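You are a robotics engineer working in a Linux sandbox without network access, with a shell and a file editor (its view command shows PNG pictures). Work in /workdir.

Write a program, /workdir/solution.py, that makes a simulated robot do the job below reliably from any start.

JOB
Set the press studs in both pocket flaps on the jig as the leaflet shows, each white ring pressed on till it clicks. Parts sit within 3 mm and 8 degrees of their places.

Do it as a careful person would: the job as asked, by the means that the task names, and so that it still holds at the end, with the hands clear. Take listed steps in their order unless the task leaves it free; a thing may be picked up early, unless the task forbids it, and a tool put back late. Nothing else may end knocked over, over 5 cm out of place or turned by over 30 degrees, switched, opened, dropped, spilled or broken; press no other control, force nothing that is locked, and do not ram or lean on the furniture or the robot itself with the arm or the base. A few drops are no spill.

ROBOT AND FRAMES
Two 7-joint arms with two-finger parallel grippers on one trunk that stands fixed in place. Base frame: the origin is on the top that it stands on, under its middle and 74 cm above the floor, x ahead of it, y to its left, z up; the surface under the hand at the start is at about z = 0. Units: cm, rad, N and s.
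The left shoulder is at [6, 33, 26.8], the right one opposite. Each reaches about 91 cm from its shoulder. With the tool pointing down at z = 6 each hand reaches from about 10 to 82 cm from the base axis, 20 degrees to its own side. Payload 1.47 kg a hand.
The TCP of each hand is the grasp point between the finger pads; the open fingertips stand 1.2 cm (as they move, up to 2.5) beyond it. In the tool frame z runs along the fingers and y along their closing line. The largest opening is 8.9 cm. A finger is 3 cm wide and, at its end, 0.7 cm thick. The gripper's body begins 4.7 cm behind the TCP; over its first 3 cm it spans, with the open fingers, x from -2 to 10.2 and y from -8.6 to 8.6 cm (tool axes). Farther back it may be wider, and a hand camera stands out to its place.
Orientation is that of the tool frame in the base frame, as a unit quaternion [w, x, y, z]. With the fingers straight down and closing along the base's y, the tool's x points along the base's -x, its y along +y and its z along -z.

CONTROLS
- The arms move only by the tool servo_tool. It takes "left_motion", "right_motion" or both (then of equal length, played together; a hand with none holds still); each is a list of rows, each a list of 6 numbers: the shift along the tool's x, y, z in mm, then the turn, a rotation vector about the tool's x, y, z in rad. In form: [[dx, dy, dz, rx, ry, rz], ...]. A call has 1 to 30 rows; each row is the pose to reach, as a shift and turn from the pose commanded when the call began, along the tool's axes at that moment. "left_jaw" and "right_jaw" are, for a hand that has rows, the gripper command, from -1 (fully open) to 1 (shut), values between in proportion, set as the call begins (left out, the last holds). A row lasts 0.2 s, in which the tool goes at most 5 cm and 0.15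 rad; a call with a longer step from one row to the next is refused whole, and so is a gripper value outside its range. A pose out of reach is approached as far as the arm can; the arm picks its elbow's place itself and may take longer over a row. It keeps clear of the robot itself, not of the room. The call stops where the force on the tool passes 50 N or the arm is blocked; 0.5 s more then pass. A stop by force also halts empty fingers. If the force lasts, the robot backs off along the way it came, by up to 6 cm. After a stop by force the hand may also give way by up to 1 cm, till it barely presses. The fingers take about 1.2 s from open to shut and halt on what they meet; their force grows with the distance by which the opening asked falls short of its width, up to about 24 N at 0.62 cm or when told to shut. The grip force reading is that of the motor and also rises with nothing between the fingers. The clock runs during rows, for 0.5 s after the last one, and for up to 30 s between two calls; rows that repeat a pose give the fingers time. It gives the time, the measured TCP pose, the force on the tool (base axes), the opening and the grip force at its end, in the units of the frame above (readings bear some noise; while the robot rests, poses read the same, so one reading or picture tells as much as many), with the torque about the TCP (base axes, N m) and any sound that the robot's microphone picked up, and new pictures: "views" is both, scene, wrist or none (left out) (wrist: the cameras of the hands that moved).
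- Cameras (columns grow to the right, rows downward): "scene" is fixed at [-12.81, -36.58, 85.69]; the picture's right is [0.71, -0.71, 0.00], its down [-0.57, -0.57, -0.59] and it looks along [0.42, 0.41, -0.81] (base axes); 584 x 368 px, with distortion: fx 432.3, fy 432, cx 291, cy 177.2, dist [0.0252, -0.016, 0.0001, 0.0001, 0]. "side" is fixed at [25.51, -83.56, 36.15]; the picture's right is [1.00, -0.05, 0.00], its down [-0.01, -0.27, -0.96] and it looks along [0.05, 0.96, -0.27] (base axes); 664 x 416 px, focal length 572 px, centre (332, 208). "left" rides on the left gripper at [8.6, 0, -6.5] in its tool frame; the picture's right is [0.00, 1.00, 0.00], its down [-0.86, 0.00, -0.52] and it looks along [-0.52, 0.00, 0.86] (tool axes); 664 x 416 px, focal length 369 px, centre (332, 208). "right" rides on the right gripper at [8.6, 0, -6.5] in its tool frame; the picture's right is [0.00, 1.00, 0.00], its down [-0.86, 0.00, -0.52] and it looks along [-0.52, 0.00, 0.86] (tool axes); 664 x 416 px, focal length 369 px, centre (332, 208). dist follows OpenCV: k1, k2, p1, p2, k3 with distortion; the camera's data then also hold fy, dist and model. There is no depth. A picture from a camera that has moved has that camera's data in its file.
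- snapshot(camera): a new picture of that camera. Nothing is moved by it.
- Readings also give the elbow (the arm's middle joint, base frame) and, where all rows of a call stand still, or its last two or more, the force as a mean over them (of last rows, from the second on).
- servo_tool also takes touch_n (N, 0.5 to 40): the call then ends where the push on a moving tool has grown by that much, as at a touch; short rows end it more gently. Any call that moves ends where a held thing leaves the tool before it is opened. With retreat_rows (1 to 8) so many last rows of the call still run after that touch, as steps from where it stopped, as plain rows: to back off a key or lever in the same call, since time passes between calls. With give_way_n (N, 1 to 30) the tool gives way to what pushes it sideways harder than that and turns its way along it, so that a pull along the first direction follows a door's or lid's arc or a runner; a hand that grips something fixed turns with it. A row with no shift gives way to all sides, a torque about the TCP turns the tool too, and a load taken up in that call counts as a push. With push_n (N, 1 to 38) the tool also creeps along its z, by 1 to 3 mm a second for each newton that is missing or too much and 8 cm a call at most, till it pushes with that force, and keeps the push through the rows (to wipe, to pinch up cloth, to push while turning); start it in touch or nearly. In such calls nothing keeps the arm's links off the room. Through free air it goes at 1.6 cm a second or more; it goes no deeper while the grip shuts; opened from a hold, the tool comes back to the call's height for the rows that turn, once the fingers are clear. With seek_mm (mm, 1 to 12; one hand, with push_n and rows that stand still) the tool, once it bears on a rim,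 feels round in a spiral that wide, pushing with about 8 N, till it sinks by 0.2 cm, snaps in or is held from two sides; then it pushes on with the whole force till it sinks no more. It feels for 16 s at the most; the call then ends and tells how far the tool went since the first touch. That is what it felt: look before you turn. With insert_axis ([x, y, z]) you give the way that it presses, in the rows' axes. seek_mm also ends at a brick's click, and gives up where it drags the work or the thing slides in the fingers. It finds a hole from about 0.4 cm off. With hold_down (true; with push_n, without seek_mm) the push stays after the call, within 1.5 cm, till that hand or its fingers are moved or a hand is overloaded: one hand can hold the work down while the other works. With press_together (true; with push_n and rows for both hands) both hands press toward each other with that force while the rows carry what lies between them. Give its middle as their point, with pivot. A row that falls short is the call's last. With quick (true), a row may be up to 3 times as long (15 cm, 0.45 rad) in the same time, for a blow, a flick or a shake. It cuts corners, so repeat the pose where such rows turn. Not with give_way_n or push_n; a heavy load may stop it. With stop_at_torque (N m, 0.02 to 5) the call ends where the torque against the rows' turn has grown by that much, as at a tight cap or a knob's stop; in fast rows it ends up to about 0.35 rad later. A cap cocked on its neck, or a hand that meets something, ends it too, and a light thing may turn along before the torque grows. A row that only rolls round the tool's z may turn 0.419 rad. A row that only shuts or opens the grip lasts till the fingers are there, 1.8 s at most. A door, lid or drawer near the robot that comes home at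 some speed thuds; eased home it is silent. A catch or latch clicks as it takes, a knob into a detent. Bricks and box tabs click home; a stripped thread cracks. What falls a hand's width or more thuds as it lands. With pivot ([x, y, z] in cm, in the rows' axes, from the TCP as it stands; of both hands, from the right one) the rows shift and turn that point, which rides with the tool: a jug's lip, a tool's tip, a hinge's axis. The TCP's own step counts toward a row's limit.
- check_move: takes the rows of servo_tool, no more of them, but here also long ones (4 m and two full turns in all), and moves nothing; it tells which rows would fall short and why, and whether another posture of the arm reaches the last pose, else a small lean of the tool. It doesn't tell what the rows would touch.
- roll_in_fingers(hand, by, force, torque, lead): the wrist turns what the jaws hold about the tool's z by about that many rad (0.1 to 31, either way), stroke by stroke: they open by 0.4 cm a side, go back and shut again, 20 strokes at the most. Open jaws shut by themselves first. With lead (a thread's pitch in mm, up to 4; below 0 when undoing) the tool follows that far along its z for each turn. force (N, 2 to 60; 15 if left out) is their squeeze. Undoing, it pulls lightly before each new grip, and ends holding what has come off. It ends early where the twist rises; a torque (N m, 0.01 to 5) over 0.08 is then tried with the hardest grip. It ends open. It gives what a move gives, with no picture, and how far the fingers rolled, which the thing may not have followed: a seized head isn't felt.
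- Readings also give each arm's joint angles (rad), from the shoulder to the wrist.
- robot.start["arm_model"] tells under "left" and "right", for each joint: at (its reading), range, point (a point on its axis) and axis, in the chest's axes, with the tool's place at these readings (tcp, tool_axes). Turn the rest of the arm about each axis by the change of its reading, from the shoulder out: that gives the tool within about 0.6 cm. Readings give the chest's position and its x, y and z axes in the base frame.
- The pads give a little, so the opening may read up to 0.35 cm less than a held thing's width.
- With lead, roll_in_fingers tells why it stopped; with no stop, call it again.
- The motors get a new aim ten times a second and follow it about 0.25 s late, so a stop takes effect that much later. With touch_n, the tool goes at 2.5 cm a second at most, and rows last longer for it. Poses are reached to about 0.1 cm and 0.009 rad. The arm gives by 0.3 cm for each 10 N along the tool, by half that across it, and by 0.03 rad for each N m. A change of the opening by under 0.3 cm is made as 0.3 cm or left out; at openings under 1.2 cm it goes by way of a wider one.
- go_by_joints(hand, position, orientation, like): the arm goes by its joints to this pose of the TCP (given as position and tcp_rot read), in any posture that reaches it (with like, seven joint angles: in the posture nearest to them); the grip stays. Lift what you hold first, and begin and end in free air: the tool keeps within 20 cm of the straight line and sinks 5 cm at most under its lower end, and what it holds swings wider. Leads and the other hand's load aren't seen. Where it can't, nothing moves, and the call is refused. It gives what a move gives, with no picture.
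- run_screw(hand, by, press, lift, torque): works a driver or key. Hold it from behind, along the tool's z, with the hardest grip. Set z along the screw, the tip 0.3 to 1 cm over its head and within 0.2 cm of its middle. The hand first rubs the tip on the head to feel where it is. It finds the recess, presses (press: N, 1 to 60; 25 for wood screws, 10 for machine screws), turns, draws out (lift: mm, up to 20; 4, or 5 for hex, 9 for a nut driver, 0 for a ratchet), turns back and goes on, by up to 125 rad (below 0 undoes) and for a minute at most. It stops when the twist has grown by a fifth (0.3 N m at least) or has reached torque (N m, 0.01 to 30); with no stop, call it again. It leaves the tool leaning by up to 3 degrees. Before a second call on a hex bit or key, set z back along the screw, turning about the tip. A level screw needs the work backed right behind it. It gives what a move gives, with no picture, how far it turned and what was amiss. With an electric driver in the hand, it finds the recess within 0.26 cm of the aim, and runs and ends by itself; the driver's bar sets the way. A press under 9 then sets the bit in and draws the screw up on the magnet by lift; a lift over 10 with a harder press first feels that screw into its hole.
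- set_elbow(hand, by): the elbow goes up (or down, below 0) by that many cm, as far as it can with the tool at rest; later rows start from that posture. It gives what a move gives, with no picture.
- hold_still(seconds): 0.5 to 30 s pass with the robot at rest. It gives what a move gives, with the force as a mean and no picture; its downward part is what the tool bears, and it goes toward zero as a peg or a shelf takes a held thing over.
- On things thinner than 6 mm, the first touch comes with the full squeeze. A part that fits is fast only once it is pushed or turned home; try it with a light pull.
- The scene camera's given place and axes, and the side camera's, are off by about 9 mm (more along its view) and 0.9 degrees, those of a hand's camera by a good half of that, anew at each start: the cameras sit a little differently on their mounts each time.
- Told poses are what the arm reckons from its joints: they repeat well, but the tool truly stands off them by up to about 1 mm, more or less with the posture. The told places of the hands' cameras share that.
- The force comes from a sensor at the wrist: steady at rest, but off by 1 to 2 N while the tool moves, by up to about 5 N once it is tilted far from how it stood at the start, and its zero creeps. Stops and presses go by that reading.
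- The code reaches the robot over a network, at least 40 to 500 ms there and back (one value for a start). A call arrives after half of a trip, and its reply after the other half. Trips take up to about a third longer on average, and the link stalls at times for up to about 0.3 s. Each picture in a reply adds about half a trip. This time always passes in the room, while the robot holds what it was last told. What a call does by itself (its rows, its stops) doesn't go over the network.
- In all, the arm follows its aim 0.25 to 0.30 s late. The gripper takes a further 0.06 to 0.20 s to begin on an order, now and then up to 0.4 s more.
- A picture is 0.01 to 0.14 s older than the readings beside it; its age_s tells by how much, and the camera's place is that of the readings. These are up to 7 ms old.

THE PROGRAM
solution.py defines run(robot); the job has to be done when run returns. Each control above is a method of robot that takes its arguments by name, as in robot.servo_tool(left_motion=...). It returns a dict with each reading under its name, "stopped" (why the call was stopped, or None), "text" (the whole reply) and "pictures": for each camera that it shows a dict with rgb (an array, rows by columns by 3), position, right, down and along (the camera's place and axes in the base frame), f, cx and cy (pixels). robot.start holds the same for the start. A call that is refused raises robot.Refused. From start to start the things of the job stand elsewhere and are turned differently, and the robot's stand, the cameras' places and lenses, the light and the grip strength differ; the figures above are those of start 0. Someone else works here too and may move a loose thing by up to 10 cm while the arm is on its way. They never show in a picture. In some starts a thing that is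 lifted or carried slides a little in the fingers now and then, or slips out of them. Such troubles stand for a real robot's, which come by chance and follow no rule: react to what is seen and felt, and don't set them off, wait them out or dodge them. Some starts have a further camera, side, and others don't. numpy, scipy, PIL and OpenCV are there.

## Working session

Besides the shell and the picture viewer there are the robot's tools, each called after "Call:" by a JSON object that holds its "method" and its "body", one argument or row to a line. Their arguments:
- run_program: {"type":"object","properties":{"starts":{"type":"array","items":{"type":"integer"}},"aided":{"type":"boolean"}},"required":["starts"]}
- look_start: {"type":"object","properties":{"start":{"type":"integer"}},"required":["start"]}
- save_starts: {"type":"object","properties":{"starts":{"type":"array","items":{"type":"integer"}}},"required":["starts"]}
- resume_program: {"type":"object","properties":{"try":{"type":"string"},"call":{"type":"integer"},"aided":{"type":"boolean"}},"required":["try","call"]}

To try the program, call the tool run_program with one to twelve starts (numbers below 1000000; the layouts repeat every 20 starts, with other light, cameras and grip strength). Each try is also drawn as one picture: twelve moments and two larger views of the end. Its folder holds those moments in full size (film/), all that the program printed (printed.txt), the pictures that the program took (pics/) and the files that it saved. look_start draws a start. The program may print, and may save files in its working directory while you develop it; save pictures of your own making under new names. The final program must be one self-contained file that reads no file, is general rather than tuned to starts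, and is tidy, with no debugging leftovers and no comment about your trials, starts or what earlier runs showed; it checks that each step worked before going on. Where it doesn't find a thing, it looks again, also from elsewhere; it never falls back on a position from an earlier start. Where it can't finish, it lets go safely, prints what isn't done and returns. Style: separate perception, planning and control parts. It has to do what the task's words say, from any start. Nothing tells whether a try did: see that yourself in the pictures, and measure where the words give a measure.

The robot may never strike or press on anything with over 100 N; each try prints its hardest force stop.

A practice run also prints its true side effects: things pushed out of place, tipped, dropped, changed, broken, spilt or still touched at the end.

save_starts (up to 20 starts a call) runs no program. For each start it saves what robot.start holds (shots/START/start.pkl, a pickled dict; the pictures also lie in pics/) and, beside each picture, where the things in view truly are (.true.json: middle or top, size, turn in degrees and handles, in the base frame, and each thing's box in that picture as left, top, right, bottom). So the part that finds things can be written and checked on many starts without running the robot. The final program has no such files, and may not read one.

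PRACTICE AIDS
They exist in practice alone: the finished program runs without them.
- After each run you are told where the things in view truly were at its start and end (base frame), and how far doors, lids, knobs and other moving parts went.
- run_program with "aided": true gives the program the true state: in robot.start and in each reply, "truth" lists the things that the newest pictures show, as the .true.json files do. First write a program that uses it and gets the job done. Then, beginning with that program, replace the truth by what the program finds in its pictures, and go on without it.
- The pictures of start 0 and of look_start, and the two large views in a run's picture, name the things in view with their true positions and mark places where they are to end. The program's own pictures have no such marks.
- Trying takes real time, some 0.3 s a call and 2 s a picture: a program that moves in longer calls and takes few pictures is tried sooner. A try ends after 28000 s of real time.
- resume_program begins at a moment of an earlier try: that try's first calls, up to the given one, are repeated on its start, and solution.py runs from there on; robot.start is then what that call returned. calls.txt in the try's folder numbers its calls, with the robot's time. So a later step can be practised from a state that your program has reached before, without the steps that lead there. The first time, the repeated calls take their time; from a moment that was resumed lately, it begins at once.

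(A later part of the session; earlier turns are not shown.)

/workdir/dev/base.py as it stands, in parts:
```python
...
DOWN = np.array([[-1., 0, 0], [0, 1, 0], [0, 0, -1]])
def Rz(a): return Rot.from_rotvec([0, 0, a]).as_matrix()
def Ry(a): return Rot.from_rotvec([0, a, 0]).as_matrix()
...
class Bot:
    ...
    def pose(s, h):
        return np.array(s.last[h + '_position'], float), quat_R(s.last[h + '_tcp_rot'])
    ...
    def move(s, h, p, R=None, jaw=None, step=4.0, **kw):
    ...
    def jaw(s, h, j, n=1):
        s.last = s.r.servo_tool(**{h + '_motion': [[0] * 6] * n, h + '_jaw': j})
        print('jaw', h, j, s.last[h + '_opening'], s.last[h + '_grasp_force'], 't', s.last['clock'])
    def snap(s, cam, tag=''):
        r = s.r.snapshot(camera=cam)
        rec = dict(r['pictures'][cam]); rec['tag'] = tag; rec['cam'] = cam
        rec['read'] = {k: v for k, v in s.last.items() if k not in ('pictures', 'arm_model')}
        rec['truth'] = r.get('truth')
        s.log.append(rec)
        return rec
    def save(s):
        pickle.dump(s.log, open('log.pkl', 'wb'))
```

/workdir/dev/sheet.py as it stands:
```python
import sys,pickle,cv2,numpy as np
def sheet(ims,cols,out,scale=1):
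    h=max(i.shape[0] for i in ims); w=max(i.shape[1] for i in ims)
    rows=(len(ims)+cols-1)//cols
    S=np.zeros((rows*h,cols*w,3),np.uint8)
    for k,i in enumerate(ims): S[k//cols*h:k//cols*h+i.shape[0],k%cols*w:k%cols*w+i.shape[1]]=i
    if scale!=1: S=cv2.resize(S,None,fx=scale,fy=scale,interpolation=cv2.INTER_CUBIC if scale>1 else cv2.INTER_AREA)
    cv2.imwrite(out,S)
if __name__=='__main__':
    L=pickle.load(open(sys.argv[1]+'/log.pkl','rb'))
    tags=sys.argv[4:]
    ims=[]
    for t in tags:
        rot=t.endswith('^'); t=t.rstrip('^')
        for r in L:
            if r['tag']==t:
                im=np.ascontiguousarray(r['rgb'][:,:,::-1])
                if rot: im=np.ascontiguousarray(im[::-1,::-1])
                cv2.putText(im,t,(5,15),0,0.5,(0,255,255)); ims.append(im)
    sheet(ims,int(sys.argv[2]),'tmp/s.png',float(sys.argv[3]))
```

View /workdir/tmp/s.png

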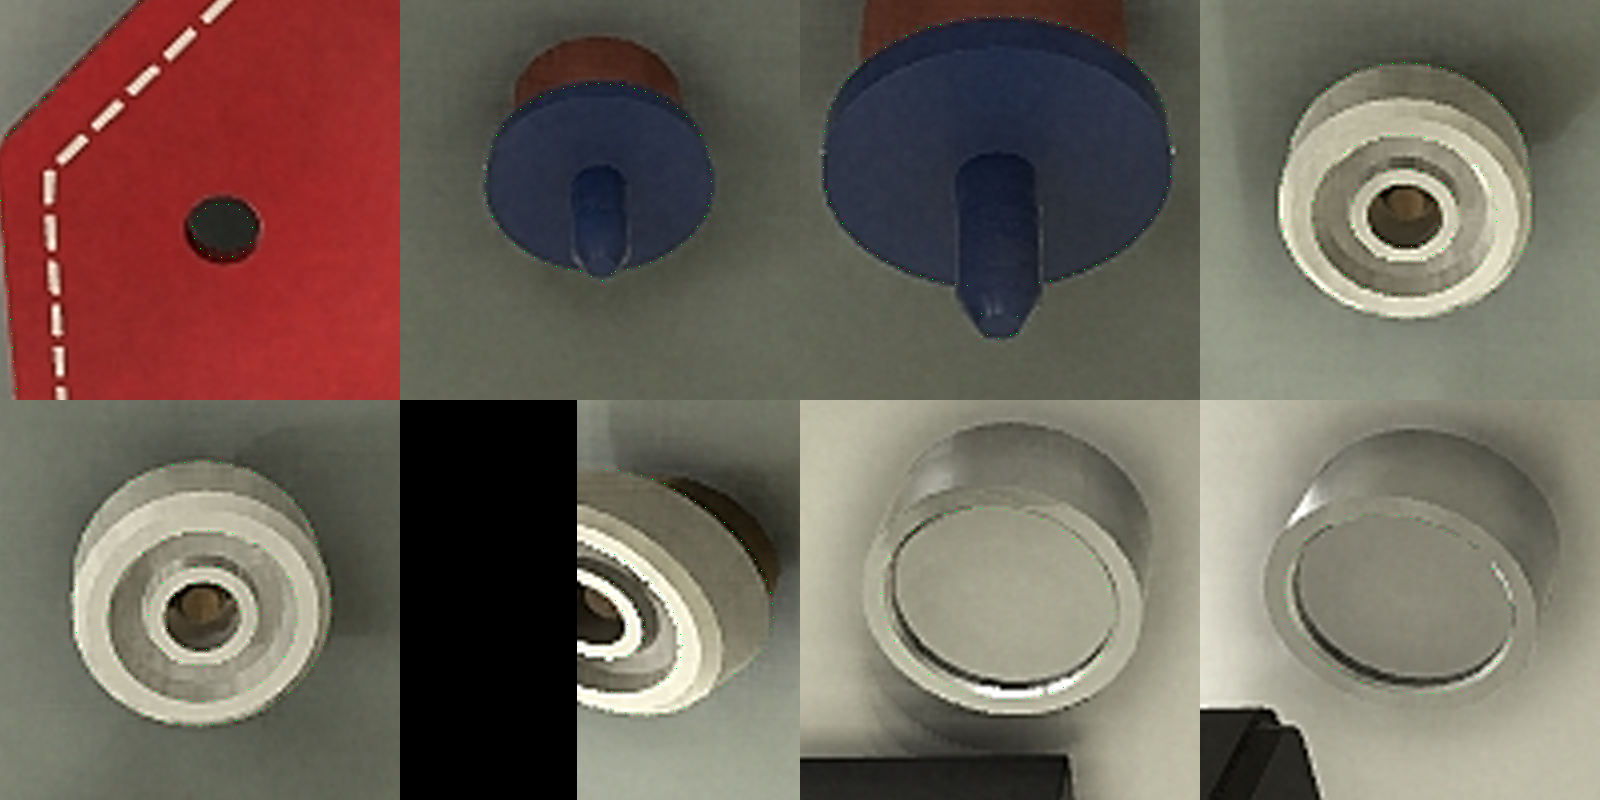

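```bash
cd /workdir && cat > dev/ex3.py <<'EOF'
def T(yaw, pitch=0): return Rz(np.radians(yaw)) @ Ry(-np.radians(pitch)) @ DOWN
def J(w): return 1 - 2 * w / 8.89
def run(robot):
    b = Bot(robot); h = 'right'
    def show(h): print('   q', b.last[h + '_joint angles'], 'elbow', b.last[h + '_elbow'])
    def fine(p, R):
        for i in range(3):
            b.move(h, p, R)
            q, Q = b.pose(h)
            if np.linalg.norm(q - p) < 0.025: break
    def down(depth, n, tag, **kw):
        b.last = robot.servo_tool(**{h + '_motion': [[0, 0, (i + 1) * depth * 10 / n, 0, 0, 0] for i in range(n)]}, **kw)
        print('down', tag, b.last[h + '_position'], b.last[h + '_contact_force'], b.last[h+'_opening'], b.last['stopped'], 't', b.last['clock'])
        print('     ', [l for l in b.last['text'].split('\n') if not l.startswith(('left', 'right', 'chest', 'clock', 'stopped'))], [k for k in b.last if not k.startswith(('left', 'right', 'chest'))])
    try:
        b.move('left', [40, 33, 36], T(60)); show('left')
        b.move(h, [26, -4.5, 14], T(0), jaw=J(1.6))
        p0, R0 = b.pose(h)
        for d in ([0,0,0],[0.3,0,0],[-0.3,0,0],[0,0.5,0],[0,0,5],[0,0,5],[0,0,-10],[0,0,0],[0,0,20],[0,0,-20],[0,-0.5,0]):
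            b.last = robot.servo_tool(right_motion=[list(map(float, d)) + [0, 0, 0]])
            print('step', d, np.round(R0.T @ (b.pose(h)[0] - p0) * 10, 2), b.last['right_tcp_rot'])
        # caps
        for k, (c, z0, d) in enumerate((((26.7, 17.0), 1.7, (21.0, -1.3)), ((43.7, 13.9), 0.9, (21.0, -7.7)))):
            b.move(h, [c[0] + .7, c[1], 9], T(0), jaw=J(1.6))
            fine([c[0] + .7, c[1], z0 + 2.5 + 2.0], T(0)); b.snap(h, 'pre%d' % k)
            fine([c[0] + .7, c[1], z0 + 2.5 + 0.5], T(0))
            b.jaw(h, 1); print(b.last[h + '_contact_force']); b.snap(h, 'grip%d' % k)
            b.move(h, [c[0] + .7, c[1], 9], T(0)); b.snap(h, 'held%d' % k); print(b.last[h + '_opening'])
            b.move(h, [d[0] + .7, d[1], 9], T(0))
            fine([d[0] + .7, d[1], 3.3 + 3 + .6], T(0)); b.snap(h, 'over%d' % k)
            down(1.0, 10, 'cap', touch_n=3.0); b.snap(h, 'in%d' % k)
            b.jaw(h, J(1.6)); b.move(h, [d[0] + 2, d[1], 9], T(0)); b.snap(h, 'done%d' % k)
        # flap
        b.move(h, [37.2, -23.5, 10], T(-93), jaw=J(7.2)); b.snap(h, 'fpre')
        fine([37.2, -23.5, 2.3 + 2.1 - 0.45], T(-93))
        for w in (6.3, 5.95, 5.6):
            b.jaw(h, J(w)); print(b.last[h + '_contact_force'])
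        b.snap(h, 'fgrip')
        b.move(h, [37.2, -23.5, 9], T(-93)); b.snap(h, 'fheld'); print(b.last[h + '_opening'], b.last[h + '_contact_force'])
        b.move(h, [22.3, -4.5, 9], T(-90))
        fine([22.3, -4.5, 4.7 + 1.65 + .4], T(-90)); b.snap(h, 'fover')
        down(2.0, 16, 'flap', touch_n=3.0); b.snap(h, 'fin')
        b.jaw(h, J(6.8)); b.move(h, [22.3, -4.5, 9], T(-90)); b.snap(h, 'fdone')
        # rings
        for k, (c, d) in enumerate((((26.7, -20.0), (21.0, -1.3)), ((26.7, -26.0), (21.0, -7.7)))):
            b.move(h, [c[0], c[1], 9], T(-90), jaw=J(3.0)); show(h)
            fine([c[0], c[1], 1.5 + 2.5 + 0.25], T(-90)); b.snap(h, 'rpre%d' % k)
            b.jaw(h, 1); print(b.last[h + '_contact_force'])
            b.move(h, [c[0], c[1], 9], T(-90)); b.snap(h, 'rheld%d' % k); print(b.last[h + '_opening'])
            b.move(h, [d[0], d[1], 9], T(-90))
            fine([d[0], d[1], 4.7 + 2.75 + .4], T(-90)); b.snap(h, 'rover%d' % k)
            down(1.6, 16, 'ring', touch_n=3.0); b.snap(h, 'rin%d' % k)
            for i in range(10):
                down(0.15, 2, 'press')
                if b.last[h + '_contact_force'][2] > 34: break
            b.snap(h, 'rpressed%d' % k)
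            p, R = b.pose(h); b.move(h, p + [0, 0, 0.9], R)
            b.jaw(h, J(3.0)); b.move(h, [d[0], d[1], 9], T(-90)); b.snap(h, 'rdone%d' % k)
    finally:
        b.save()
EOF
cat dev/base.py dev/ex3.py > solution.py
```

```text
(no output)
```

Call:
{"method": "run_program", "body": {
  "starts": [0]
}}

```text
start 0: the program ran to its end; ended at 152 s after 138 calls; force stops 0; side effects: none; picture: runs/004_start0/film.png
truly, at the start (base frame, cm): sewn pocket flap middle [37.2, 14.5, 2.4], turned -87.0 degrees; sewn pocket flap middle [37.2, -23.5, 2.4], turned -93.0 degrees; stud cap middle [19.3, 22.8, 1.6], turned 38.0 degrees; stud cap middle [11.2, -12.9, 0.7], turned 34.0 degrees; stud cap middle [26.7, 17.0, 2.4], turned -90.0 degrees; stud cap middle [43.7, 13.9, 1.6], turned 101.0 degrees; stud ring middle [20.7, -20.0, 1.9], turned -90.0 degrees; stud ring middle [20.7, -26.0, 1.9], turned -90.0 degrees; stud ring middle [26.7, -20.0, 1.9], turned -90.0 degrees; stud ring middle [26.7, -26.0, 1.9], turned -90.0 degrees; press stud leaflet middle [58.9, -5.2, 13.3], turned -91.0 degrees; press stud board middle [31.2, -4.5, 1.2], turned -90.0 degrees; stud jig middle [26.2, -4.5, 2.5], turned -90.0 degrees
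truly, at the end (base frame, cm): sewn pocket flap middle [37.2, 14.5, 2.4], turned -87.0 degrees; sewn pocket flap middle [22.2, -4.5, 3.8], turned -90.0 degrees; stud cap middle [19.3, 22.8, 1.6], turned 38.0 degrees; stud cap middle [11.2, -12.9, 0.7], turned 34.0 degrees; stud cap middle [21.0, -1.3, 4.0], turned -88.0 degrees; stud cap middle [21.1, -7.6, 4.0], turned 104.0 degrees; stud ring middle [20.7, -20.0, 1.9], turned -90.0 degrees; stud ring middle [20.7, -26.0, 1.9], turned -90.0 degrees; stud ring middle [21.0, -1.3, 4.3], turned -89.0 degrees; stud ring middle [21.1, -7.6, 4.3], turned -90.0 degrees; stud jig middle [26.2, -4.5, 2.5], turned -90.0 degrees; press stud board middle [31.2, -4.5, 1.2], turned -90.0 degrees; press stud leaflet middle [58.9, -5.2, 13.3], turned -91.0 degrees
76 -25.98   4.24] err [ 0.06  0.02 -0.01] 0.004 None F [0.1, 0.1, 0.4] t 123.3
jaw right 1 1.86 23.9 t 125.0
[-0.2, 0.0, 1.1]
move right [ 26.7 -26.    9. ] -> [ 26.69 -25.99   9.  ] err [-0.01  0.01  0.  ] 0.0028 None F [0.2, 0.4, 0.3] t 126.2
1.86
move right [21.  -7.7  9. ] -> [20.96 -7.66  9.05] err [-0.04  0.04  0.05] 0.0028 None F [-0.1, 0.1, 0.1] t 128.3
move right [21.   -7.7   7.85] -> [21.06 -7.78  7.84] err [ 0.06 -0.08 -0.01] 0.0101 None F [0.1, 0.1, 0.2] t 129.4
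move right [21.   -7.7   7.85] -> [20.98 -7.67  7.81] err [-0.02  0.03 -0.04] 0.0063 None F [-0.1, 0.2, 0.4] t 130.4
move right [21.   -7.7   7.85] -> [20.96 -7.69  7.92] err [-0.04  0.01  0.07] 0.0045 None F [-0.4, 0.3, 0.4] t 131.4
down ring [21.03, -7.65, 6.77] [-0.2, 0.2, 1.1] 1.86 stopped in row 14 (right hand): the force on the tool changed by as much as was asked; the commanded pose now lies on the row's line, as far along as the tool got t 135.2
      [] ['stopped', 'text', 'clock', 'stopped in row 14 (right hand)', 'pictures']
down press [21.02, -7.63, 6.73] [0.1, 0.0, 4.3] 1.86 None t 136.8
      [] ['stopped', 'text', 'clock', 'pictures']
down press [21.04, -7.58, 6.71] [-0.9, -1.2, 7.2] 1.86 None t 137.9
      [] ['stopped', 'text', 'clock', 'pictures']
down press [21.08, -7.57, 6.7] [-2.0, -1.0, 9.6] 1.86 None t 139.1
      [] ['stopped', 'text', 'clock', 'pictures']
down press [21.05, -7.55, 6.69] [-0.8, -1.7, 11.7] 1.86 None t 140.3
      [] ['stopped', 'text', 'clock', 'pictures']
down press [21.06, -7.56, 6.51] [-1.8, -0.3, 10.6] 1.86 None t 141.5
      ['heard: snap'] ['stopped', 'text', 'clock', 'heard', 'pictures']
down press [21.05, -7.53, 6.42] [-4.4, -3.2, 16.0] 1.86 None t 142.7
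      [] ['stopped', 'text', 'clock', 'pictures']
down press [21.05, -7.53, 6.41] [-4.9, -4.0, 18.6] 1.86 None t 143.9
      [] ['stopped', 'text', 'clock', 'pictures']
down press [21.05, -7.53, 6.41] [-4.0, -4.2, 20.4] 1.86 None t 145.0
      [] ['stopped', 'text', 'clock', 'pictures']
down press [21.06, -7.52, 6.4] [-5.3, -6.3, 25.9] 1.86 None t 146.2
      [] ['stopped', 'text', 'clock', 'pictures']
down press [21.06, -7.51, 6.4] [-6.0, -7.4, 28.9] 1.86 None t 147.4
      [] ['stopped', 'text', 'clock', 'pictures']
move right [21.06 -7.51  7.3 ] -> [21.06 -7.53  6.41] err [ 0.   -0.02 -0.89] 0.0045 None F [-1.0, 1.0, 6.5] t 148.7
jaw right 0.3250843644544432 3.0 0.0 t 150.5
move right [21.  -7.7  9. ] -> [21.   -7.82  8.74] err [ 0.   -0.12 -0.26] 0.002 None F [0.1, 0.5, 0.0] t 151.5
```

```bash
cd /workdir; cut -c1-260 runs/004_start0/printed.txt | sed 's/None F/F/; s/; the commanded.*//; s/^move right \[[^]]*\]/mv/' | grep -v "^      \[\] \['stopped', 'text', 'clock', 'pictures'\]"
```

```text
move left [40 33 36] -> [39.97 32.98 36.  ] err [-0.03 -0.02  0.  ] 0.004 F [0.3, -0.6, 0.3] t 2.5
   q [0.37, -0.482, -0.274, 2.098, -0.127, 1.513, -1.96] elbow [-2.0, 37.6, 55.11]
mv -> [25.94 -4.52 14.03] err [-0.06 -0.02  0.03] 0.0066 F [0.2, 0.3, 0.2] t 4.9
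step [0, 0, 0] [-0.5 -0.2 -0.3] [0.002, 0.001, 1.0, 0.0]
step [0.3, 0, 0] [-0.5 -0.2 -0.2] [0.002, 0.001, 1.0, 0.0]
step [-0.3, 0, 0] [-0.5 -0.2 -0.2] [0.002, 0.001, 1.0, 0.0]
step [0, 0.5, 0] [-1.3   0.7  -0.09] [0.002, 0.001, 1.0, 0.0]
step [0, 0, 5] [-0.67 -0.19  5.1 ] [0.002, 0.001, 1.0, 0.0]
step [0, 0, 5] [-0.84  0.42 10.5 ] [0.002, 0.0, 1.0, 0.0]
step [0, 0, -10] [-0.6  0.4  0.6] [0.002, 0.001, 1.0, 0.001]
step [0, 0, 0] [-0.7  0.5  0.6] [0.002, 0.001, 1.0, 0.0]
step [0, 0, 20] [-0.18  0.04 20.5 ] [0.002, 0.001, 1.0, -0.001]
step [0, 0, -20] [-1.1   0.6  -0.49] [0.003, 0.001, 1.0, 0.001]
step [0, -0.5, 0] [-1.   0.6 -0.2] [0.002, 0.001, 1.0, 0.0]
mv -> [27.31 16.97  8.97] err [-0.09 -0.03 -0.03] 0.004 F [-0.2, 0.6, -0.1] t 17.8
mv -> [27.44 16.98  6.25] err [ 0.04 -0.02  0.05] 0.0035 F [0.0, 0.1, -0.4] t 18.8
mv -> [27.32 17.03  6.16] err [-0.08  0.03 -0.04] 0.002 F [-0.3, 0.5, -0.3] t 19.8
mv -> [27.44 16.95  6.21] err [ 0.04 -0.05  0.01] 0.002 F [0.1, 0.3, -0.1] t 20.7
mv -> [27.4  17.01  4.65] err [ 0.    0.01 -0.05] 0.0128 F [-0.1, 0.6, 0.0] t 22.2
mv -> [27.38 17.01  4.75] err [-0.02  0.01  0.05] 0.002 F [-0.4, 0.3, -0.2] t 23.2
mv -> [27.4  16.97  4.65] err [ 0.   -0.03 -0.05] 0.0085 F [-0.2, 0.3, -0.2] t 24.2
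jaw right 1 0.49 21.8 t 25.8
[-0.1, 0.3, -0.3]
mv -> [27.41 16.96  9.07] err [ 0.01 -0.04  0.07] 0.0049 F [-0.3, 0.4, -0.4] t 27.3
0.49
mv -> [21.65 -1.29  8.99] err [-0.05  0.01 -0.01] 0.0063 F [-0.1, 0.2, 0.1] t 29.4
mv -> [21.72 -1.3   6.88] err [ 0.02  0.   -0.02] 0.0072 F [0.0, 0.4, -0.1] t 30.4
mv -> [21.69 -1.32  6.88] err [-0.01 -0.02 -0.02] 0.0045 F [-0.1, 0.3, -0.2] t 31.4
mv -> [21.69 -1.29  6.9 ] err [-0.01  0.01  0.  ] 0.0082 F [0.0, 0.2, -0.1] t 32.4
down cap [21.73, -1.26, 6.27] [-0.1, 0.3, 0.6] 0.49 stopped in row 9 (right hand): the force on the tool changed by as much as was asked
      [] ['stopped', 'text', 'clock', 'stopped in row 9 (right hand)', 'pictures']
jaw right 0.6400449943757031 1.6 0.0 t 36.7
mv -> [23.05 -1.32  9.04] err [ 0.05 -0.02  0.04] 0.0063 F [0.0, 0.7, 0.2] t 37.7
mv -> [44.34 13.87  8.82] err [-0.06 -0.03 -0.18] 0.0087 F [-0.1, 0.1, -0.2] t 40.2
mv -> [44.45 13.86  5.48] err [ 0.05 -0.04  0.08] 0.0069 F [-0.1, 0.4, 0.4] t 41.2
mv -> [44.29 13.95  5.31] err [-0.11  0.05 -0.09] 0.0082 F [0.3, 0.1, -0.1] t 42.2
mv -> [44.5  13.92  5.44] err [0.1  0.02 0.04] 0.006 F [0.0, 0.2, 0.0] t 43.2
mv -> [44.4  13.88  3.92] err [-0.   -0.02  0.02] 0.0035 F [0.0, 0.5, 0.0] t 44.5
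mv -> [44.34 13.87  3.88] err [-0.06 -0.03 -0.02] 0.0049 F [0.1, 0.4, -0.1] t 45.5
mv -> [44.41 13.93  3.87] err [ 0.01  0.03 -0.03] 0.0082 F [0.0, 0.2, -0.2] t 46.5
jaw right 1 0.49 22.1 t 48.1
[0.0, 0.2, -0.3]
mv -> [44.42 13.9   9.  ] err [0.02 0.   0.  ] 0.0035 F [0.3, 0.4, -0.2] t 49.6
0.49
mv -> [21.65 -7.71  9.04] err [-0.05 -0.01  0.04] 0.0 F [0.0, 0.4, -0.2] t 52.5
mv -> [21.82 -7.74  6.94] err [ 0.12 -0.04  0.04] 0.0028 F [0.3, 0.0, -0.6] t 53.5
mv -> [21.65 -7.61  6.97] err [-0.05  0.09  0.07] 0.0 F [0.0, 0.5, -0.2] t 54.4
mv -> [21.66 -7.76  6.86] err [-0.04 -0.06 -0.04] 0.002 F [0.0, 0.2, 0.0] t 55.4
down cap [21.69, -7.67, 6.4] [-0.2, 0.0, 0.4] 0.49 stopped in row 7 (right hand): the force on the tool changed by as much as was asked
      [] ['stopped', 'text', 'clock', 'stopped in row 7 (right hand)', 'pictures']
jaw right 0.6400449943757031 1.6 0.0 t 59.6
mv -> [23.04 -7.81  9.02] err [ 0.04 -0.11  0.02] 0.002 F [0.1, 0.1, 0.0] t 60.6
mv -> [ 37.2  -23.42  10.11] err [0.   0.08 0.11] 0.0045 F [0.0, 0.2, -0.1] t 64.3
mv -> [ 37.19 -23.53   3.88] err [-0.01 -0.03 -0.07] 0.0062 F [-0.4, 0.3, -0.2] t 65.9
mv -> [ 37.18 -23.53   3.99] err [-0.02 -0.03  0.04] 0.0051 F [-0.1, 0.2, 0.1] t 66.9
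mv -> [ 37.27 -23.47   3.97] err [0.07 0.03 0.02] 0.0127 F [0.2, 0.1, 0.4] t 67.8
jaw right -0.4173228346456692 6.27 0.2 t 69.0
[0.2, 0.2, 0.1]
jaw right -0.3385826771653544 5.97 0.0 t 70.6
[-0.1, 0.4, -0.1]
jaw right -0.25984251968503913 5.89 8.9 t 72.1
[-0.2, 0.3, 0.3]
mv -> [ 37.15 -23.49   9.01] err [-0.05  0.01  0.01] 0.007 F [0.1, 0.2, -0.1] t 73.8
5.89 [0.1, 0.2, -0.1]
mv -> [22.17 -4.51  8.97] err [-0.13 -0.01 -0.03] 0.0063 F [0.0, 0.1, -0.1] t 76.4
mv -> [22.33 -4.56  6.64] err [ 0.03 -0.06 -0.11] 0.0035 F [0.0, 0.2, -0.4] t 77.4
mv -> [22.33 -4.42  6.85] err [0.03 0.08 0.1 ] 0.002 F [-0.1, 0.3, 0.0] t 78.4
mv -> [22.33 -4.58  6.71] err [ 0.03 -0.08 -0.04] 0.0035 F [-0.4, 0.4, 0.1] t 79.4
down flap [22.38, -4.46, 6.28] [0.0, 0.3, 0.8] 5.89 stopped in row 6 (right hand): the force on the tool changed by as much as was asked
      [] ['stopped', 'text', 'clock', 'stopped in row 6 (right hand)', 'pictures']
jaw right -0.529808773903262 6.84 0.0 t 83.2
mv -> [22.23 -4.53  8.99] err [-0.07 -0.03 -0.01] 0.0035 F [0.0, 0.0, 0.0] t 84.2
mv -> [ 26.73 -20.03   8.97] err [ 0.03 -0.03 -0.03] 0.0035 F [0.1, 0.3, 0.6] t 86.5
   q [0.908, -0.62, -0.435, 2.986, -0.361, 0.759, -0.756] elbow [-0.31, -44.69, 53.4]
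mv -> [ 26.69 -19.96   4.25] err [-0.01  0.04  0.  ] 0.0106 F [-0.3, 0.5, -0.4] t 87.7
mv -> [ 26.77 -20.04   4.27] err [ 0.07 -0.04  0.02] 0.0094 F [-0.4, 0.3, 0.3] t 88.6
mv -> [ 26.69 -19.91   4.29] err [-0.01  0.09  0.04] 0.0045 F [-0.2, 0.5, 0.3] t 89.6
jaw right 1 1.86 23.5 t 91.3
[-0.2, 0.5, 0.5]
mv -> [ 26.64 -20.11   9.01] err [-0.06 -0.11  0.01] 0.0072 F [0.2, 0.6, 0.1] t 92.5
1.86
mv -> [21.05 -1.2   8.88] err [ 0.05  0.1  -0.12] 0.004 F [-0.4, 0.2, -0.4] t 94.8
mv -> [21.02 -1.34  7.91] err [ 0.02 -0.04  0.06] 0.004 F [-0.1, 0.2, 0.0] t 95.8
mv -> [21.03 -1.23  7.83] err [ 0.03  0.07 -0.02] 0.0028 F [-0.2, 0.4, 0.0] t 96.8
mv -> [20.91 -1.36  7.9 ] err [-0.09 -0.06  0.05] 0.0109 F [0.3, 0.3, 0.0] t 97.7
down ring [21.02, -1.29, 6.79] [-0.1, 0.3, 1.6] 1.86 stopped in row 14 (right hand): the force on the tool changed by as much as was asked
      [] ['stopped', 'text', 'clock', 'stopped in row 14 (right hand)', 'pictures']
down press [20.98, -1.3, 6.76] [-0.1, -0.3, 5.2] 1.86 None t 103.1
down press [20.97, -1.25, 6.75] [0.5, 0.1, 7.0] 1.86 None t 104.2
down press [21.01, -1.23, 6.74] [-0.8, 0.0, 9.1] 1.86 None t 105.4
down press [21.06, -1.19, 6.73] [-1.0, -0.4, 11.2] 1.86 None t 106.6
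down press [21.04, -1.19, 6.52] [-1.1, 1.0, 6.7] 1.86 None t 107.8
      ['heard: snap'] ['stopped', 'text', 'clock', 'heard', 'pictures']
down press [21.05, -1.21, 6.4] [-0.9, -0.5, 11.0] 1.86 None t 109.0
down press [21.05, -1.21, 6.4] [-1.8, -2.7, 16.2] 1.86 None t 110.2
down press [21.05, -1.2, 6.39] [-2.2, -3.4, 18.6] 1.86 None t 111.3
down press [21.06, -1.19, 6.39] [-3.2, -5.8, 24.2] 1.86 None t 112.5
down press [21.06, -1.19, 6.39] [-3.7, -6.8, 26.7] 1.86 None t 113.7
mv -> [20.99 -1.26  6.39] err [-0.07 -0.07 -0.9 ] 0.0 F [0.4, 1.3, 4.6] t 115.0
jaw right 0.3250843644544432 3.0 0.1 t 116.6
mv -> [21.05 -1.44  8.81] err [ 0.05 -0.14 -0.19] 0.0091 F [-0.4, 0.1, 0.0] t 117.6
mv -> [ 26.68 -25.95   9.  ] err [-0.02  0.05  0.  ] 0.004 F [-0.1, 0.4, 0.2] t 120.2
   q [0.709, -0.792, -0.511, 3.06, -0.471, 0.864, -0.915] elbow [-5.71, -46.4, 50.59]
mv -> [ 26.77 -25.97   4.26] err [0.07 0.03 0.01] 0.0077 F [0.1, 0.0, 0.2] t 121.3
mv -> [ 26.66 -26.06   4.26] err [-0.04 -0.06  0.01] 0.0087 F [-0.1, 0.1, 0.2] t 122.3
mv -> [ 26.76 -25.98   4.24] err [ 0.06  0.02 -0.01] 0.004 F [0.1, 0.1, 0.4] t 123.3
jaw right 1 1.86 23.9 t 125.0
[-0.2, 0.0, 1.1]
mv -> [ 26.69 -25.99   9.  ] err [-0.01  0.01  0.  ] 0.0028 F [0.2, 0.4, 0.3] t 126.2
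1.86
mv -> [20.96 -7.66  9.05] err [-0.04  0.04  0.05] 0.0028 F [-0.1, 0.1, 0.1] t 128.3
mv -> [21.06 -7.78  7.84] err [ 0.06 -0.08 -0.01] 0.0101 F [0.1, 0.1, 0.2] t 129.4
mv -> [20.98 -7.67  7.81] err [-0.02  0.03 -0.04] 0.0063 F [-0.1, 0.2, 0.4] t 130.4
mv -> [20.96 -7.69  7.92] err [-0.04  0.01  0.07] 0.0045 F [-0.4, 0.3, 0.4] t 131.4
down ring [21.03, -7.65, 6.77] [-0.2, 0.2, 1.1] 1.86 stopped in row 14 (right hand): the force on the tool changed by as much as was asked
      [] ['stopped', 'text', 'clock', 'stopped in row 14 (right hand)', 'pictures']
down press [21.02, -7.63, 6.73] [0.1, 0.0, 4.3] 1.86 None t 136.8
down press [21.04, -7.58, 6.71] [-0.9, -1.2, 7.2] 1.86 None t 137.9
down press [21.08, -7.57, 6.7] [-2.0, -1.0, 9.6] 1.86 None t 139.1
down press [21.05, -7.55, 6.69] [-0.8, -1.7, 11.7] 1.86 None t 140.3
down press [21.06, -7.56, 6.51] [-1.8, -0.3, 10.6] 1.86 None t 141.5
      ['heard: snap'] ['stopped', 'text', 'clock', 'heard', 'pictures']
down press [21.05, -7.53, 6.42] [-4.4, -3.2, 16.0] 1.86 None t 142.7
down press [21.05, -7.53, 6.41] [-4.9, -4.0, 18.6] 1.86 None t 143.9
down press [21.05, -7.53, 6.41] [-4.0, -4.2, 20.4] 1.86 None t 145.0
down press [21.06, -7.52, 6.4] [-5.3, -6.3, 25.9] 1.86 None t 146.2
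down press [21.06, -7.51, 6.4] [-6.0, -7.4, 28.9] 1.86 None t 147.4
mv -> [21.06 -7.53  6.41] err [ 0.   -0.02 -0.89] 0.0045 F [-1.0, 1.0, 6.5] t 148.7
jaw right 0.3250843644544432 3.0 0.0 t 150.5
mv -> [21.   -7.82  8.74] err [ 0.   -0.12 -0.26] 0.002 F [0.1, 0.5, 0.0] t 151.5
```

```bash
cd /workdir && cat > dev/crop.py <<'EOF'
import sys,pickle,cv2,numpy as np
from sheet import sheet
L={r['tag']:r for r in pickle.load(open(sys.argv[1]+'/log.pkl','rb'))}
u0,u1,v0,v1=map(int,sys.argv[4].split(','))
ims=[]
for t in sys.argv[5:]:
    im=cv2.resize(L[t]['rgb'][v0:v1,u0:u1,::-1],None,fx=float(sys.argv[3]),fy=float(sys.argv[3]),interpolation=cv2.INTER_CUBIC); cv2.putText(im,t,(5,15),0,0.5,(0,255,255)); ims.append(im)
sheet(ims,int(sys.argv[2]),'tmp/s.png')
EOF
python3 dev/crop.py runs/004_start0 5 2 250,420,160,340 pre1 grip1 held1 over1 in1 rpre0 rheld0 rover0 rin0 rpressed0; cp tmp/s.png tmp/s1.png; python3 dev/sheet.py runs/004_start0 3 0.85 done1 fheld fover fin fdone rdone1
```

```text
(no output)
```

View /workdir/tmp/s1.png

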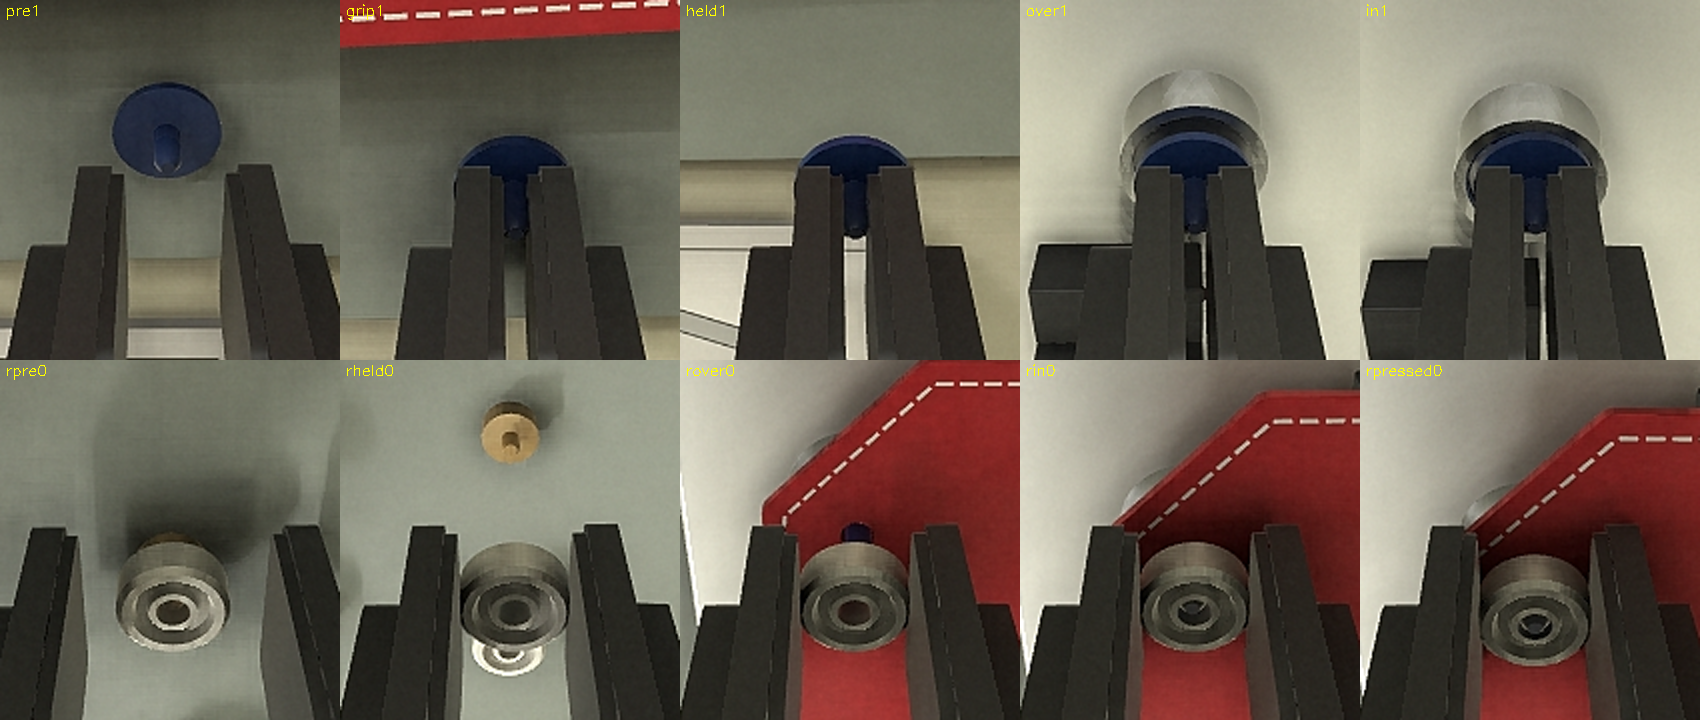

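View /workdir/tmp/s.png

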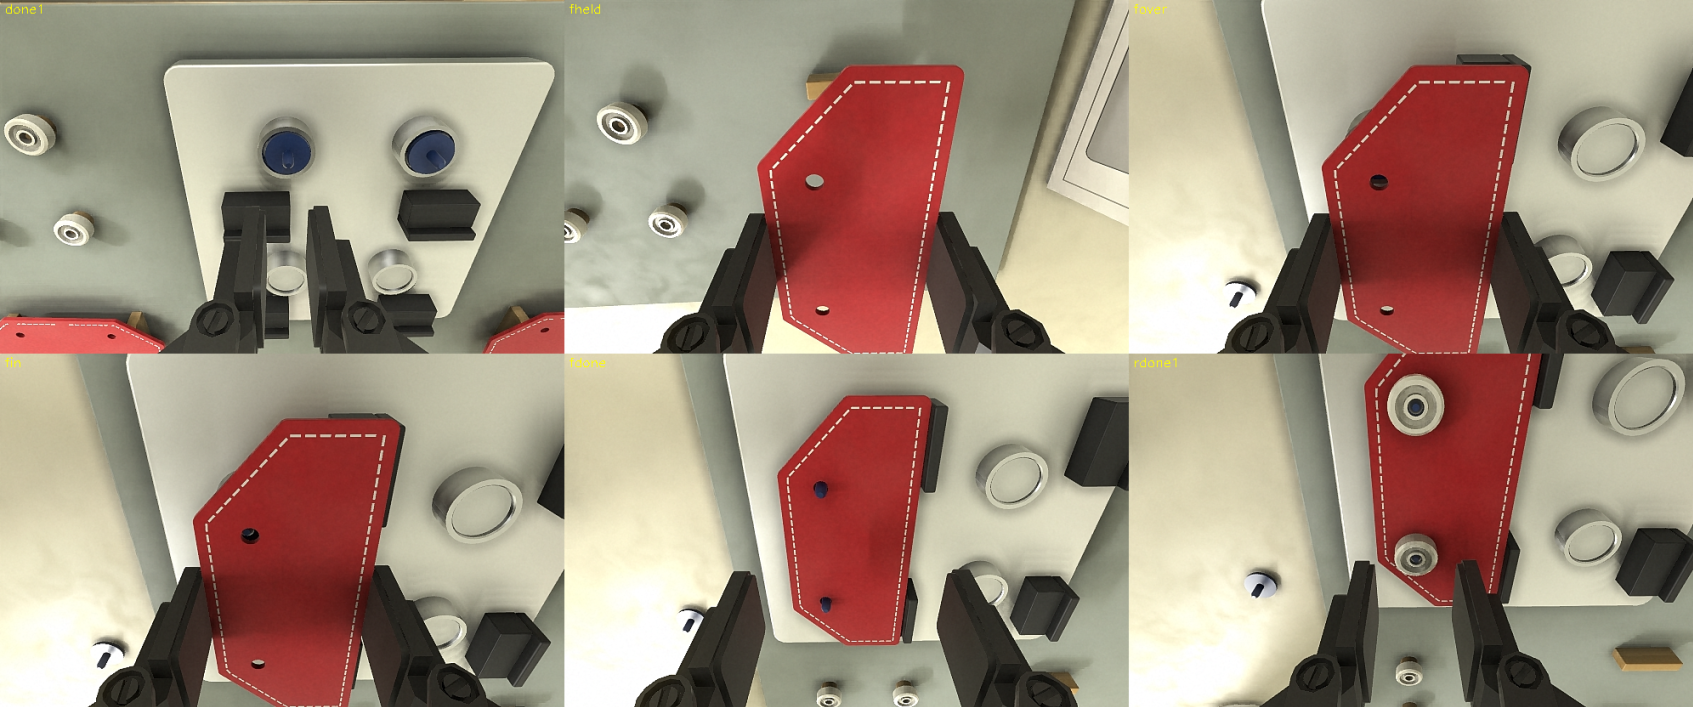

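```bash
cd /workdir && df -h . | tail -1 && cat > dev/ex4.py <<'EOF'
def T(yaw, pitch=0): return Rz(np.radians(yaw)) @ Ry(-np.radians(pitch)) @ DOWN
def J(w): return 1 - 2 * w / 8.89
def run(robot):
    b = Bot(robot)
    def show(h): print('   q', b.last[h + '_joint angles'], 'elbow', b.last[h + '_elbow'])
    def go(h, p, yaw, pitch=0):
        s = 1 if h == 'left' else -1
        psi = np.arctan2(p[1] - s * 33, p[0] - 6)
        rel = (s * (np.radians(yaw) - psi)) % (2 * np.pi)
        like = [-s * psi, 0, 0, 2.2, 0, 0.9, rel - np.pi]
        q = Rot.from_matrix(T(yaw, pitch)).as_quat()
        t0 = b.last['clock']
        try:
            b.last = robot.go_by_joints(hand=h, position=list(map(float, p)), orientation=[float(q[3]), *map(float, q[:3])], like=list(map(float, like)))
            print('go', h, p, yaw, b.last[h + '_position'], b.last['stopped'], round(b.last['clock'] - t0, 1), [l for l in b.last['text'].split('\n') if not l.startswith(('left', 'right', 'chest', 'clock'))]); show(h)
        except robot.Refused as e:
            print('refused', h, p, yaw, e)
    def check(h, tgt, yaw):
        p0, R0 = b.pose(h)
        row = list(map(float, np.r_[R0.T @ (np.array(tgt) - p0) * 10, Rot.from_matrix(R0.T @ T(yaw)).as_rotvec()]))
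        print('check', h, tgt, yaw, robot.check_move(**{h + '_motion': [row]})['text'])
    try:
        go('left', [40, 27, 40], 60); b.snap('scene', 's0'); b.snap('side', 's1')
        go('right', [31, -14.5, 14], -45)
        for tgt in ([30.4, 33.8, 3.9], [30.4, 33.8, 8.5], [42.2, 24.5, 8.5], [19, 27, 3], [11.2, -12.9, 3], [13.4, 5, 3], [12.8, -2.8, 3]):
            for yaw in (0, -90, -170): check('right', tgt, yaw)
        go('right', [35, -52, 35], -90); b.snap('scene', 's2'); b.snap('side', 's3')
        go('left', [31, -14.5, 14], 0)
        for tgt in ([20.7, -31, 4.2], [20.7, -25, 4.2], [25.7, -36, 4.2], [25.7, -36, 8.5], [19.1, -22.8, 3]):
            for yaw in (-40, 0, 45, 90, 135, 170): check('left', tgt, yaw)
        b.move('left', [22, -31, 9], T(100)); show('left'); b.snap('scene', 's4'); b.snap('side', 's5')
        b.move('left', [31, -11, 9], T(0)); show('left')
        b.move('left', [36, -14, 9], T(150)); show('left')
        b.move('left', [36, -14, 20], T(60)); show('left')
        go('left', [40, 27, 40], 60)
        go('right', [38, -30, 26], -20, -31); b.snap('right', 'v0')
        b.move('right', [38, -5, 26], T(0, -31)); show('right'); b.snap('right', 'v1')
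        b.move('right', [25.7, -36, 9], T(-100)); show('right'); b.snap('side', 's6')
        b.move('right', [25.7, -36, 5], T(-100)); show('right'); b.snap('right', 'v2')
        b.move('right', [31, -14, 9], T(0)); show('right')
    finally:
        b.save()
EOF
cat dev/base.py dev/ex4.py > solution.py
```

```text
/dev/vda        252G  1.6G   80G   2% /
```

Call:
{"method": "run_program", "body": {
  "starts": [16]
}}

```text
start 16: the program ran to its end; ended at 48 s after 75 calls; force stops 0; side effects: none; picture: runs/005_start16/film.png
truly, at the start (base frame, cm): sewn pocket flap middle [42.2, 4.5, 2.4], turned -87.0 degrees; sewn pocket flap middle [42.2, -33.5, 2.4], turned -93.0 degrees; stud cap middle [18.1, 6.3, 0.7], turned 149.0 degrees; stud cap middle [19.1, -22.8, 0.7], turned -34.0 degrees; stud cap middle [51.4, 2.2, 1.6], turned -163.0 degrees; stud cap middle [45.2, -11.2, 1.6], turned 83.0 degrees; stud ring middle [25.7, -30.0, 1.9], turned -90.0 degrees; stud ring middle [25.7, -36.0, 1.9], turned -90.0 degrees; stud ring middle [31.7, -30.0, 1.9], turned -90.0 degrees; stud ring middle [31.7, -36.0, 1.9], turned -90.0 degrees; stud jig middle [31.2, -14.5, 2.5], turned -90.0 degrees; press stud board middle [36.2, -14.5, 1.2], turned -90.0 degrees; press stud leaflet middle [64.6, -15.6, 13.3], turned -89.0 degrees
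truly, at the end (base frame, cm): sewn pocket flap middle [42.2, 4.5, 2.4], turned -87.0 degrees; sewn pocket flap middle [42.2, -33.5, 2.4], turned -93.0 degrees; stud cap middle [18.1, 6.3, 0.7], turned 149.0 degrees; stud cap middle [19.1, -22.8, 0.7], turned -34.0 degrees; stud cap middle [51.4, 2.2, 1.6], turned -163.0 degrees; stud cap middle [45.2, -11.2, 1.6], turned 83.0 degrees; stud ring middle [25.7, -30.0, 1.9], turned -90.0 degrees; stud ring middle [25.7, -36.0, 1.9], turned -90.0 degrees; stud ring middle [31.7, -30.0, 1.9], turned -90.0 degrees; stud ring middle [31.7, -36.0, 1.9], turned -90.0 degrees; stud jig middle [31.2, -14.5, 2.5], turned -90.0 degrees; press stud board middle [36.2, -14.5, 1.2], turned -90.0 degrees; press stud leaflet middle [64.6, -15.6, 13.3], turned -89.0 degrees
k left [25.7, -36, 8.5] 135 every row is in reach
check left [25.7, -36, 8.5] 170 every row is in reach
check left [19.1, -22.8, 3] -40 every row is in reach
check left [19.1, -22.8, 3] 0 every row is in reach
check left [19.1, -22.8, 3] 45 left hand would fall short: row 1 (row 1: the arm would meet the robot's body; short by 1.4 cm and 0.052 rad; no clear posture reaches the last pose from here; it does with the tool turned by [-0.262, 0.0, 0.0] rad about the base axes)
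check left [19.1, -22.8, 3] 90 every row is in reach
check left [19.1, -22.8, 3] 135 every row is in reach
check left [19.1, -22.8, 3] 170 every row is in reach
move left [ 22 -31   9] -> [ 21.94 -30.78   9.2 ] err [-0.06  0.22  0.2 ] 0.0108 None F [-0.3, 0.0, 0.1] t 20.9
   q [1.457, 0.789, -0.197, 1.304, 0.168, 1.056, -0.161] elbow [9.78, 8.8, 43.81]
move left [ 31 -11   9] -> [ 31.09 -11.04   9.1 ] err [ 0.09 -0.04  0.1 ] 0.006 None F [-0.2, 0.2, -0.1] t 24.8
   q [1.002, 0.305, 0.054, 2.072, -0.028, 0.766, -2.072] elbow [13.2, 21.22, 53.2]
move left [ 36 -14   9] -> [ 35.97 -14.03   8.99] err [-0.03 -0.03 -0.01] 0.009 None F [0.0, 0.2, 0.0] t 29.7
   q [1.326, 0.485, -0.365, 1.841, 0.229, 0.86, 0.33] elbow [12.19, 16.0, 50.39]
move left [ 36 -14  20] -> [ 35.98 -13.95  19.9 ] err [-0.02  0.05 -0.1 ] 0.002 None F [-0.2, -0.3, -0.5] t 33.0
   q [1.129, 0.316, -0.143, 1.724, 0.047, 1.103, -1.122] elbow [12.69, 20.6, 53.0]
go left [40, 27, 40] 60 [40.01, 27.03, 40.03] None 2.1 []
   q [0.236, -0.417, -0.044, 1.951, -0.019, 1.606, -1.901] elbow [-0.81, 34.91, 55.7]
go right [38, -30, 26] -20 [38.0, -30.02, 26.01] None 2.2 []
   q [0.602, -0.108, -0.607, 2.04, 0.119, 1.698, -2.796] elbow [8.6, -34.79, 56.39]
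move right [38 -5 26] -> [38.02 -4.93 26.12] err [0.02 0.07 0.12] 0.0033 None F [0.1, -0.6, 0.4] t 39.6
   q [0.817, 0.209, -0.293, 1.696, 0.321, 1.719, -2.656] elbow [14.71, -26.01, 54.4]
move right [ 25.7 -36.    9. ] -> [ 25.62 -36.08   8.91] err [-0.08 -0.08 -0.09] 0.0056 None F [0.1, -0.5, 0.3] t 43.3
   q [0.051, -0.88, -0.311, 3.128, -0.302, 0.895, -1.351] elbow [-13.3, -35.59, 49.28]
move right [ 25.7 -36.    5. ] -> [ 25.75 -35.93   5.05] err [0.05 0.07 0.05] 0.002 None F [0.4, -0.3, -0.2] t 44.5
   q [0.192, -0.709, -0.572, 3.157, -0.586, 0.695, -1.189] elbow [-8.9, -38.8, 51.92]
move right [ 31 -14   9] -> [ 30.9  -13.98   9.02] err [-0.1   0.02  0.02] 0.0063 None F [-0.2, -0.2, 0.1] t 48.3
   q [1.225, -0.332, -0.613, 2.766, -0.312, 0.675, -2.255] elbow [7.0, -39.19, 55.92]
```

```bash
cd /workdir && cut -c1-230 runs/005_start16/printed.txt | sed 's/None F/F/; s/hand would fall short: row 1 (row 1//; s/(1 is at the shoulder)//' | grep -v 'every row'; python3 dev/sheet.py runs/005_start16 3 0.85 s1 s4 s5 v0 v1 v2
```

```text
go left [40, 27, 40] 60 [40.02, 26.93, 40.0] None 2.3 []
   q [0.244, -0.414, -0.051, 1.95, -0.021, 1.607, -1.899] elbow [-0.7, 34.98, 55.7]
go right [31, -14.5, 14] -45 [31.02, -14.49, 13.95] None 2.2 []
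   q [0.759, -0.421, -0.124, 2.717, -0.07, 0.848, -1.665] elbow [1.19, -38.4, 55.71]
check right [19, 27, 3] 0 right : the arm would meet the robot's body; short by 1.3 cm and 0.017 rad; no clear posture reaches the last pose from here; it does with the tool turned by [0.0, 0.262
check right [19, 27, 3] -90 right : the arm would meet the robot's body; short by 0.5 cm and 0.0 rad; no clear posture reaches the last pose from here; it does with the tool turned by [0.0, 0.262
go right [35, -52, 35] -90 [34.97, -52.09, 35.02] None 5.5 []
   q [-0.513, -0.442, -0.054, 2.115, -0.021, 1.47, -2.131] elbow [-0.9, -29.42, 55.49]
go left [31, -14.5, 14] 0 [30.98, -14.68, 13.91] None 2.2 []
   q [1.075, 0.321, 0.016, 1.892, -0.012, 0.932, -2.042] elbow [12.69, 20.39, 52.99]
check left [20.7, -31, 4.2] 0 left : the arm would meet the robot's body; short by 3.9 cm and 0.0 rad; no clear posture reaches the last pose from here; it does with the tool turned by [-0.367, 0
check left [20.7, -31, 4.2] 45 left : the arm would meet the robot's body; short by 4.5 cm and 0.157 rad; another posture of the arm reaches the last pose)
check left [20.7, -31, 4.2] 90 left : the arm would meet the robot's body; short by 1.2 cm and 0.087 rad; no clear posture reaches the last pose from here; it does with the tool turned by [-0.192
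check left [20.7, -25, 4.2] 45 left : the arm would meet the robot's body; short by 1.5 cm and 0.07 rad; no clear posture reaches the last pose from here; it does with the tool turned by [-0.262,
check left [19.1, -22.8, 3] 45 left : the arm would meet the robot's body; short by 1.4 cm and 0.052 rad; no clear posture reaches the last pose from here; it does with the tool turned by [-0.262
move left [ 22 -31   9] -> [ 21.94 -30.78   9.2 ] err [-0.06  0.22  0.2 ] 0.0108 F [-0.3, 0.0, 0.1] t 20.9
   q [1.457, 0.789, -0.197, 1.304, 0.168, 1.056, -0.161] elbow [9.78, 8.8, 43.81]
move left [ 31 -11   9] -> [ 31.09 -11.04   9.1 ] err [ 0.09 -0.04  0.1 ] 0.006 F [-0.2, 0.2, -0.1] t 24.8
   q [1.002, 0.305, 0.054, 2.072, -0.028, 0.766, -2.072] elbow [13.2, 21.22, 53.2]
move left [ 36 -14   9] -> [ 35.97 -14.03   8.99] err [-0.03 -0.03 -0.01] 0.009 F [0.0, 0.2, 0.0] t 29.7
   q [1.326, 0.485, -0.365, 1.841, 0.229, 0.86, 0.33] elbow [12.19, 16.0, 50.39]
move left [ 36 -14  20] -> [ 35.98 -13.95  19.9 ] err [-0.02  0.05 -0.1 ] 0.002 F [-0.2, -0.3, -0.5] t 33.0
   q [1.129, 0.316, -0.143, 1.724, 0.047, 1.103, -1.122] elbow [12.69, 20.6, 53.0]
go left [40, 27, 40] 60 [40.01, 27.03, 40.03] None 2.1 []
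   q [0.236, -0.417, -0.044, 1.951, -0.019, 1.606, -1.901] elbow [-0.81, 34.91, 55.7]
go right [38, -30, 26] -20 [38.0, -30.02, 26.01] None 2.2 []
   q [0.602, -0.108, -0.607, 2.04, 0.119, 1.698, -2.796] elbow [8.6, -34.79, 56.39]
move right [38 -5 26] -> [38.02 -4.93 26.12] err [0.02 0.07 0.12] 0.0033 F [0.1, -0.6, 0.4] t 39.6
   q [0.817, 0.209, -0.293, 1.696, 0.321, 1.719, -2.656] elbow [14.71, -26.01, 54.4]
move right [ 25.7 -36.    9. ] -> [ 25.62 -36.08   8.91] err [-0.08 -0.08 -0.09] 0.0056 F [0.1, -0.5, 0.3] t 43.3
   q [0.051, -0.88, -0.311, 3.128, -0.302, 0.895, -1.351] elbow [-13.3, -35.59, 49.28]
move right [ 25.7 -36.    5. ] -> [ 25.75 -35.93   5.05] err [0.05 0.07 0.05] 0.002 F [0.4, -0.3, -0.2] t 44.5
   q [0.192, -0.709, -0.572, 3.157, -0.586, 0.695, -1.189] elbow [-8.9, -38.8, 51.92]
move right [ 31 -14   9] -> [ 30.9  -13.98   9.02] err [-0.1   0.02  0.02] 0.0063 F [-0.2, -0.2, 0.1] t 48.3
   q [1.225, -0.332, -0.613, 2.766, -0.312, 0.675, -2.255] elbow [7.0, -39.19, 55.92]
```

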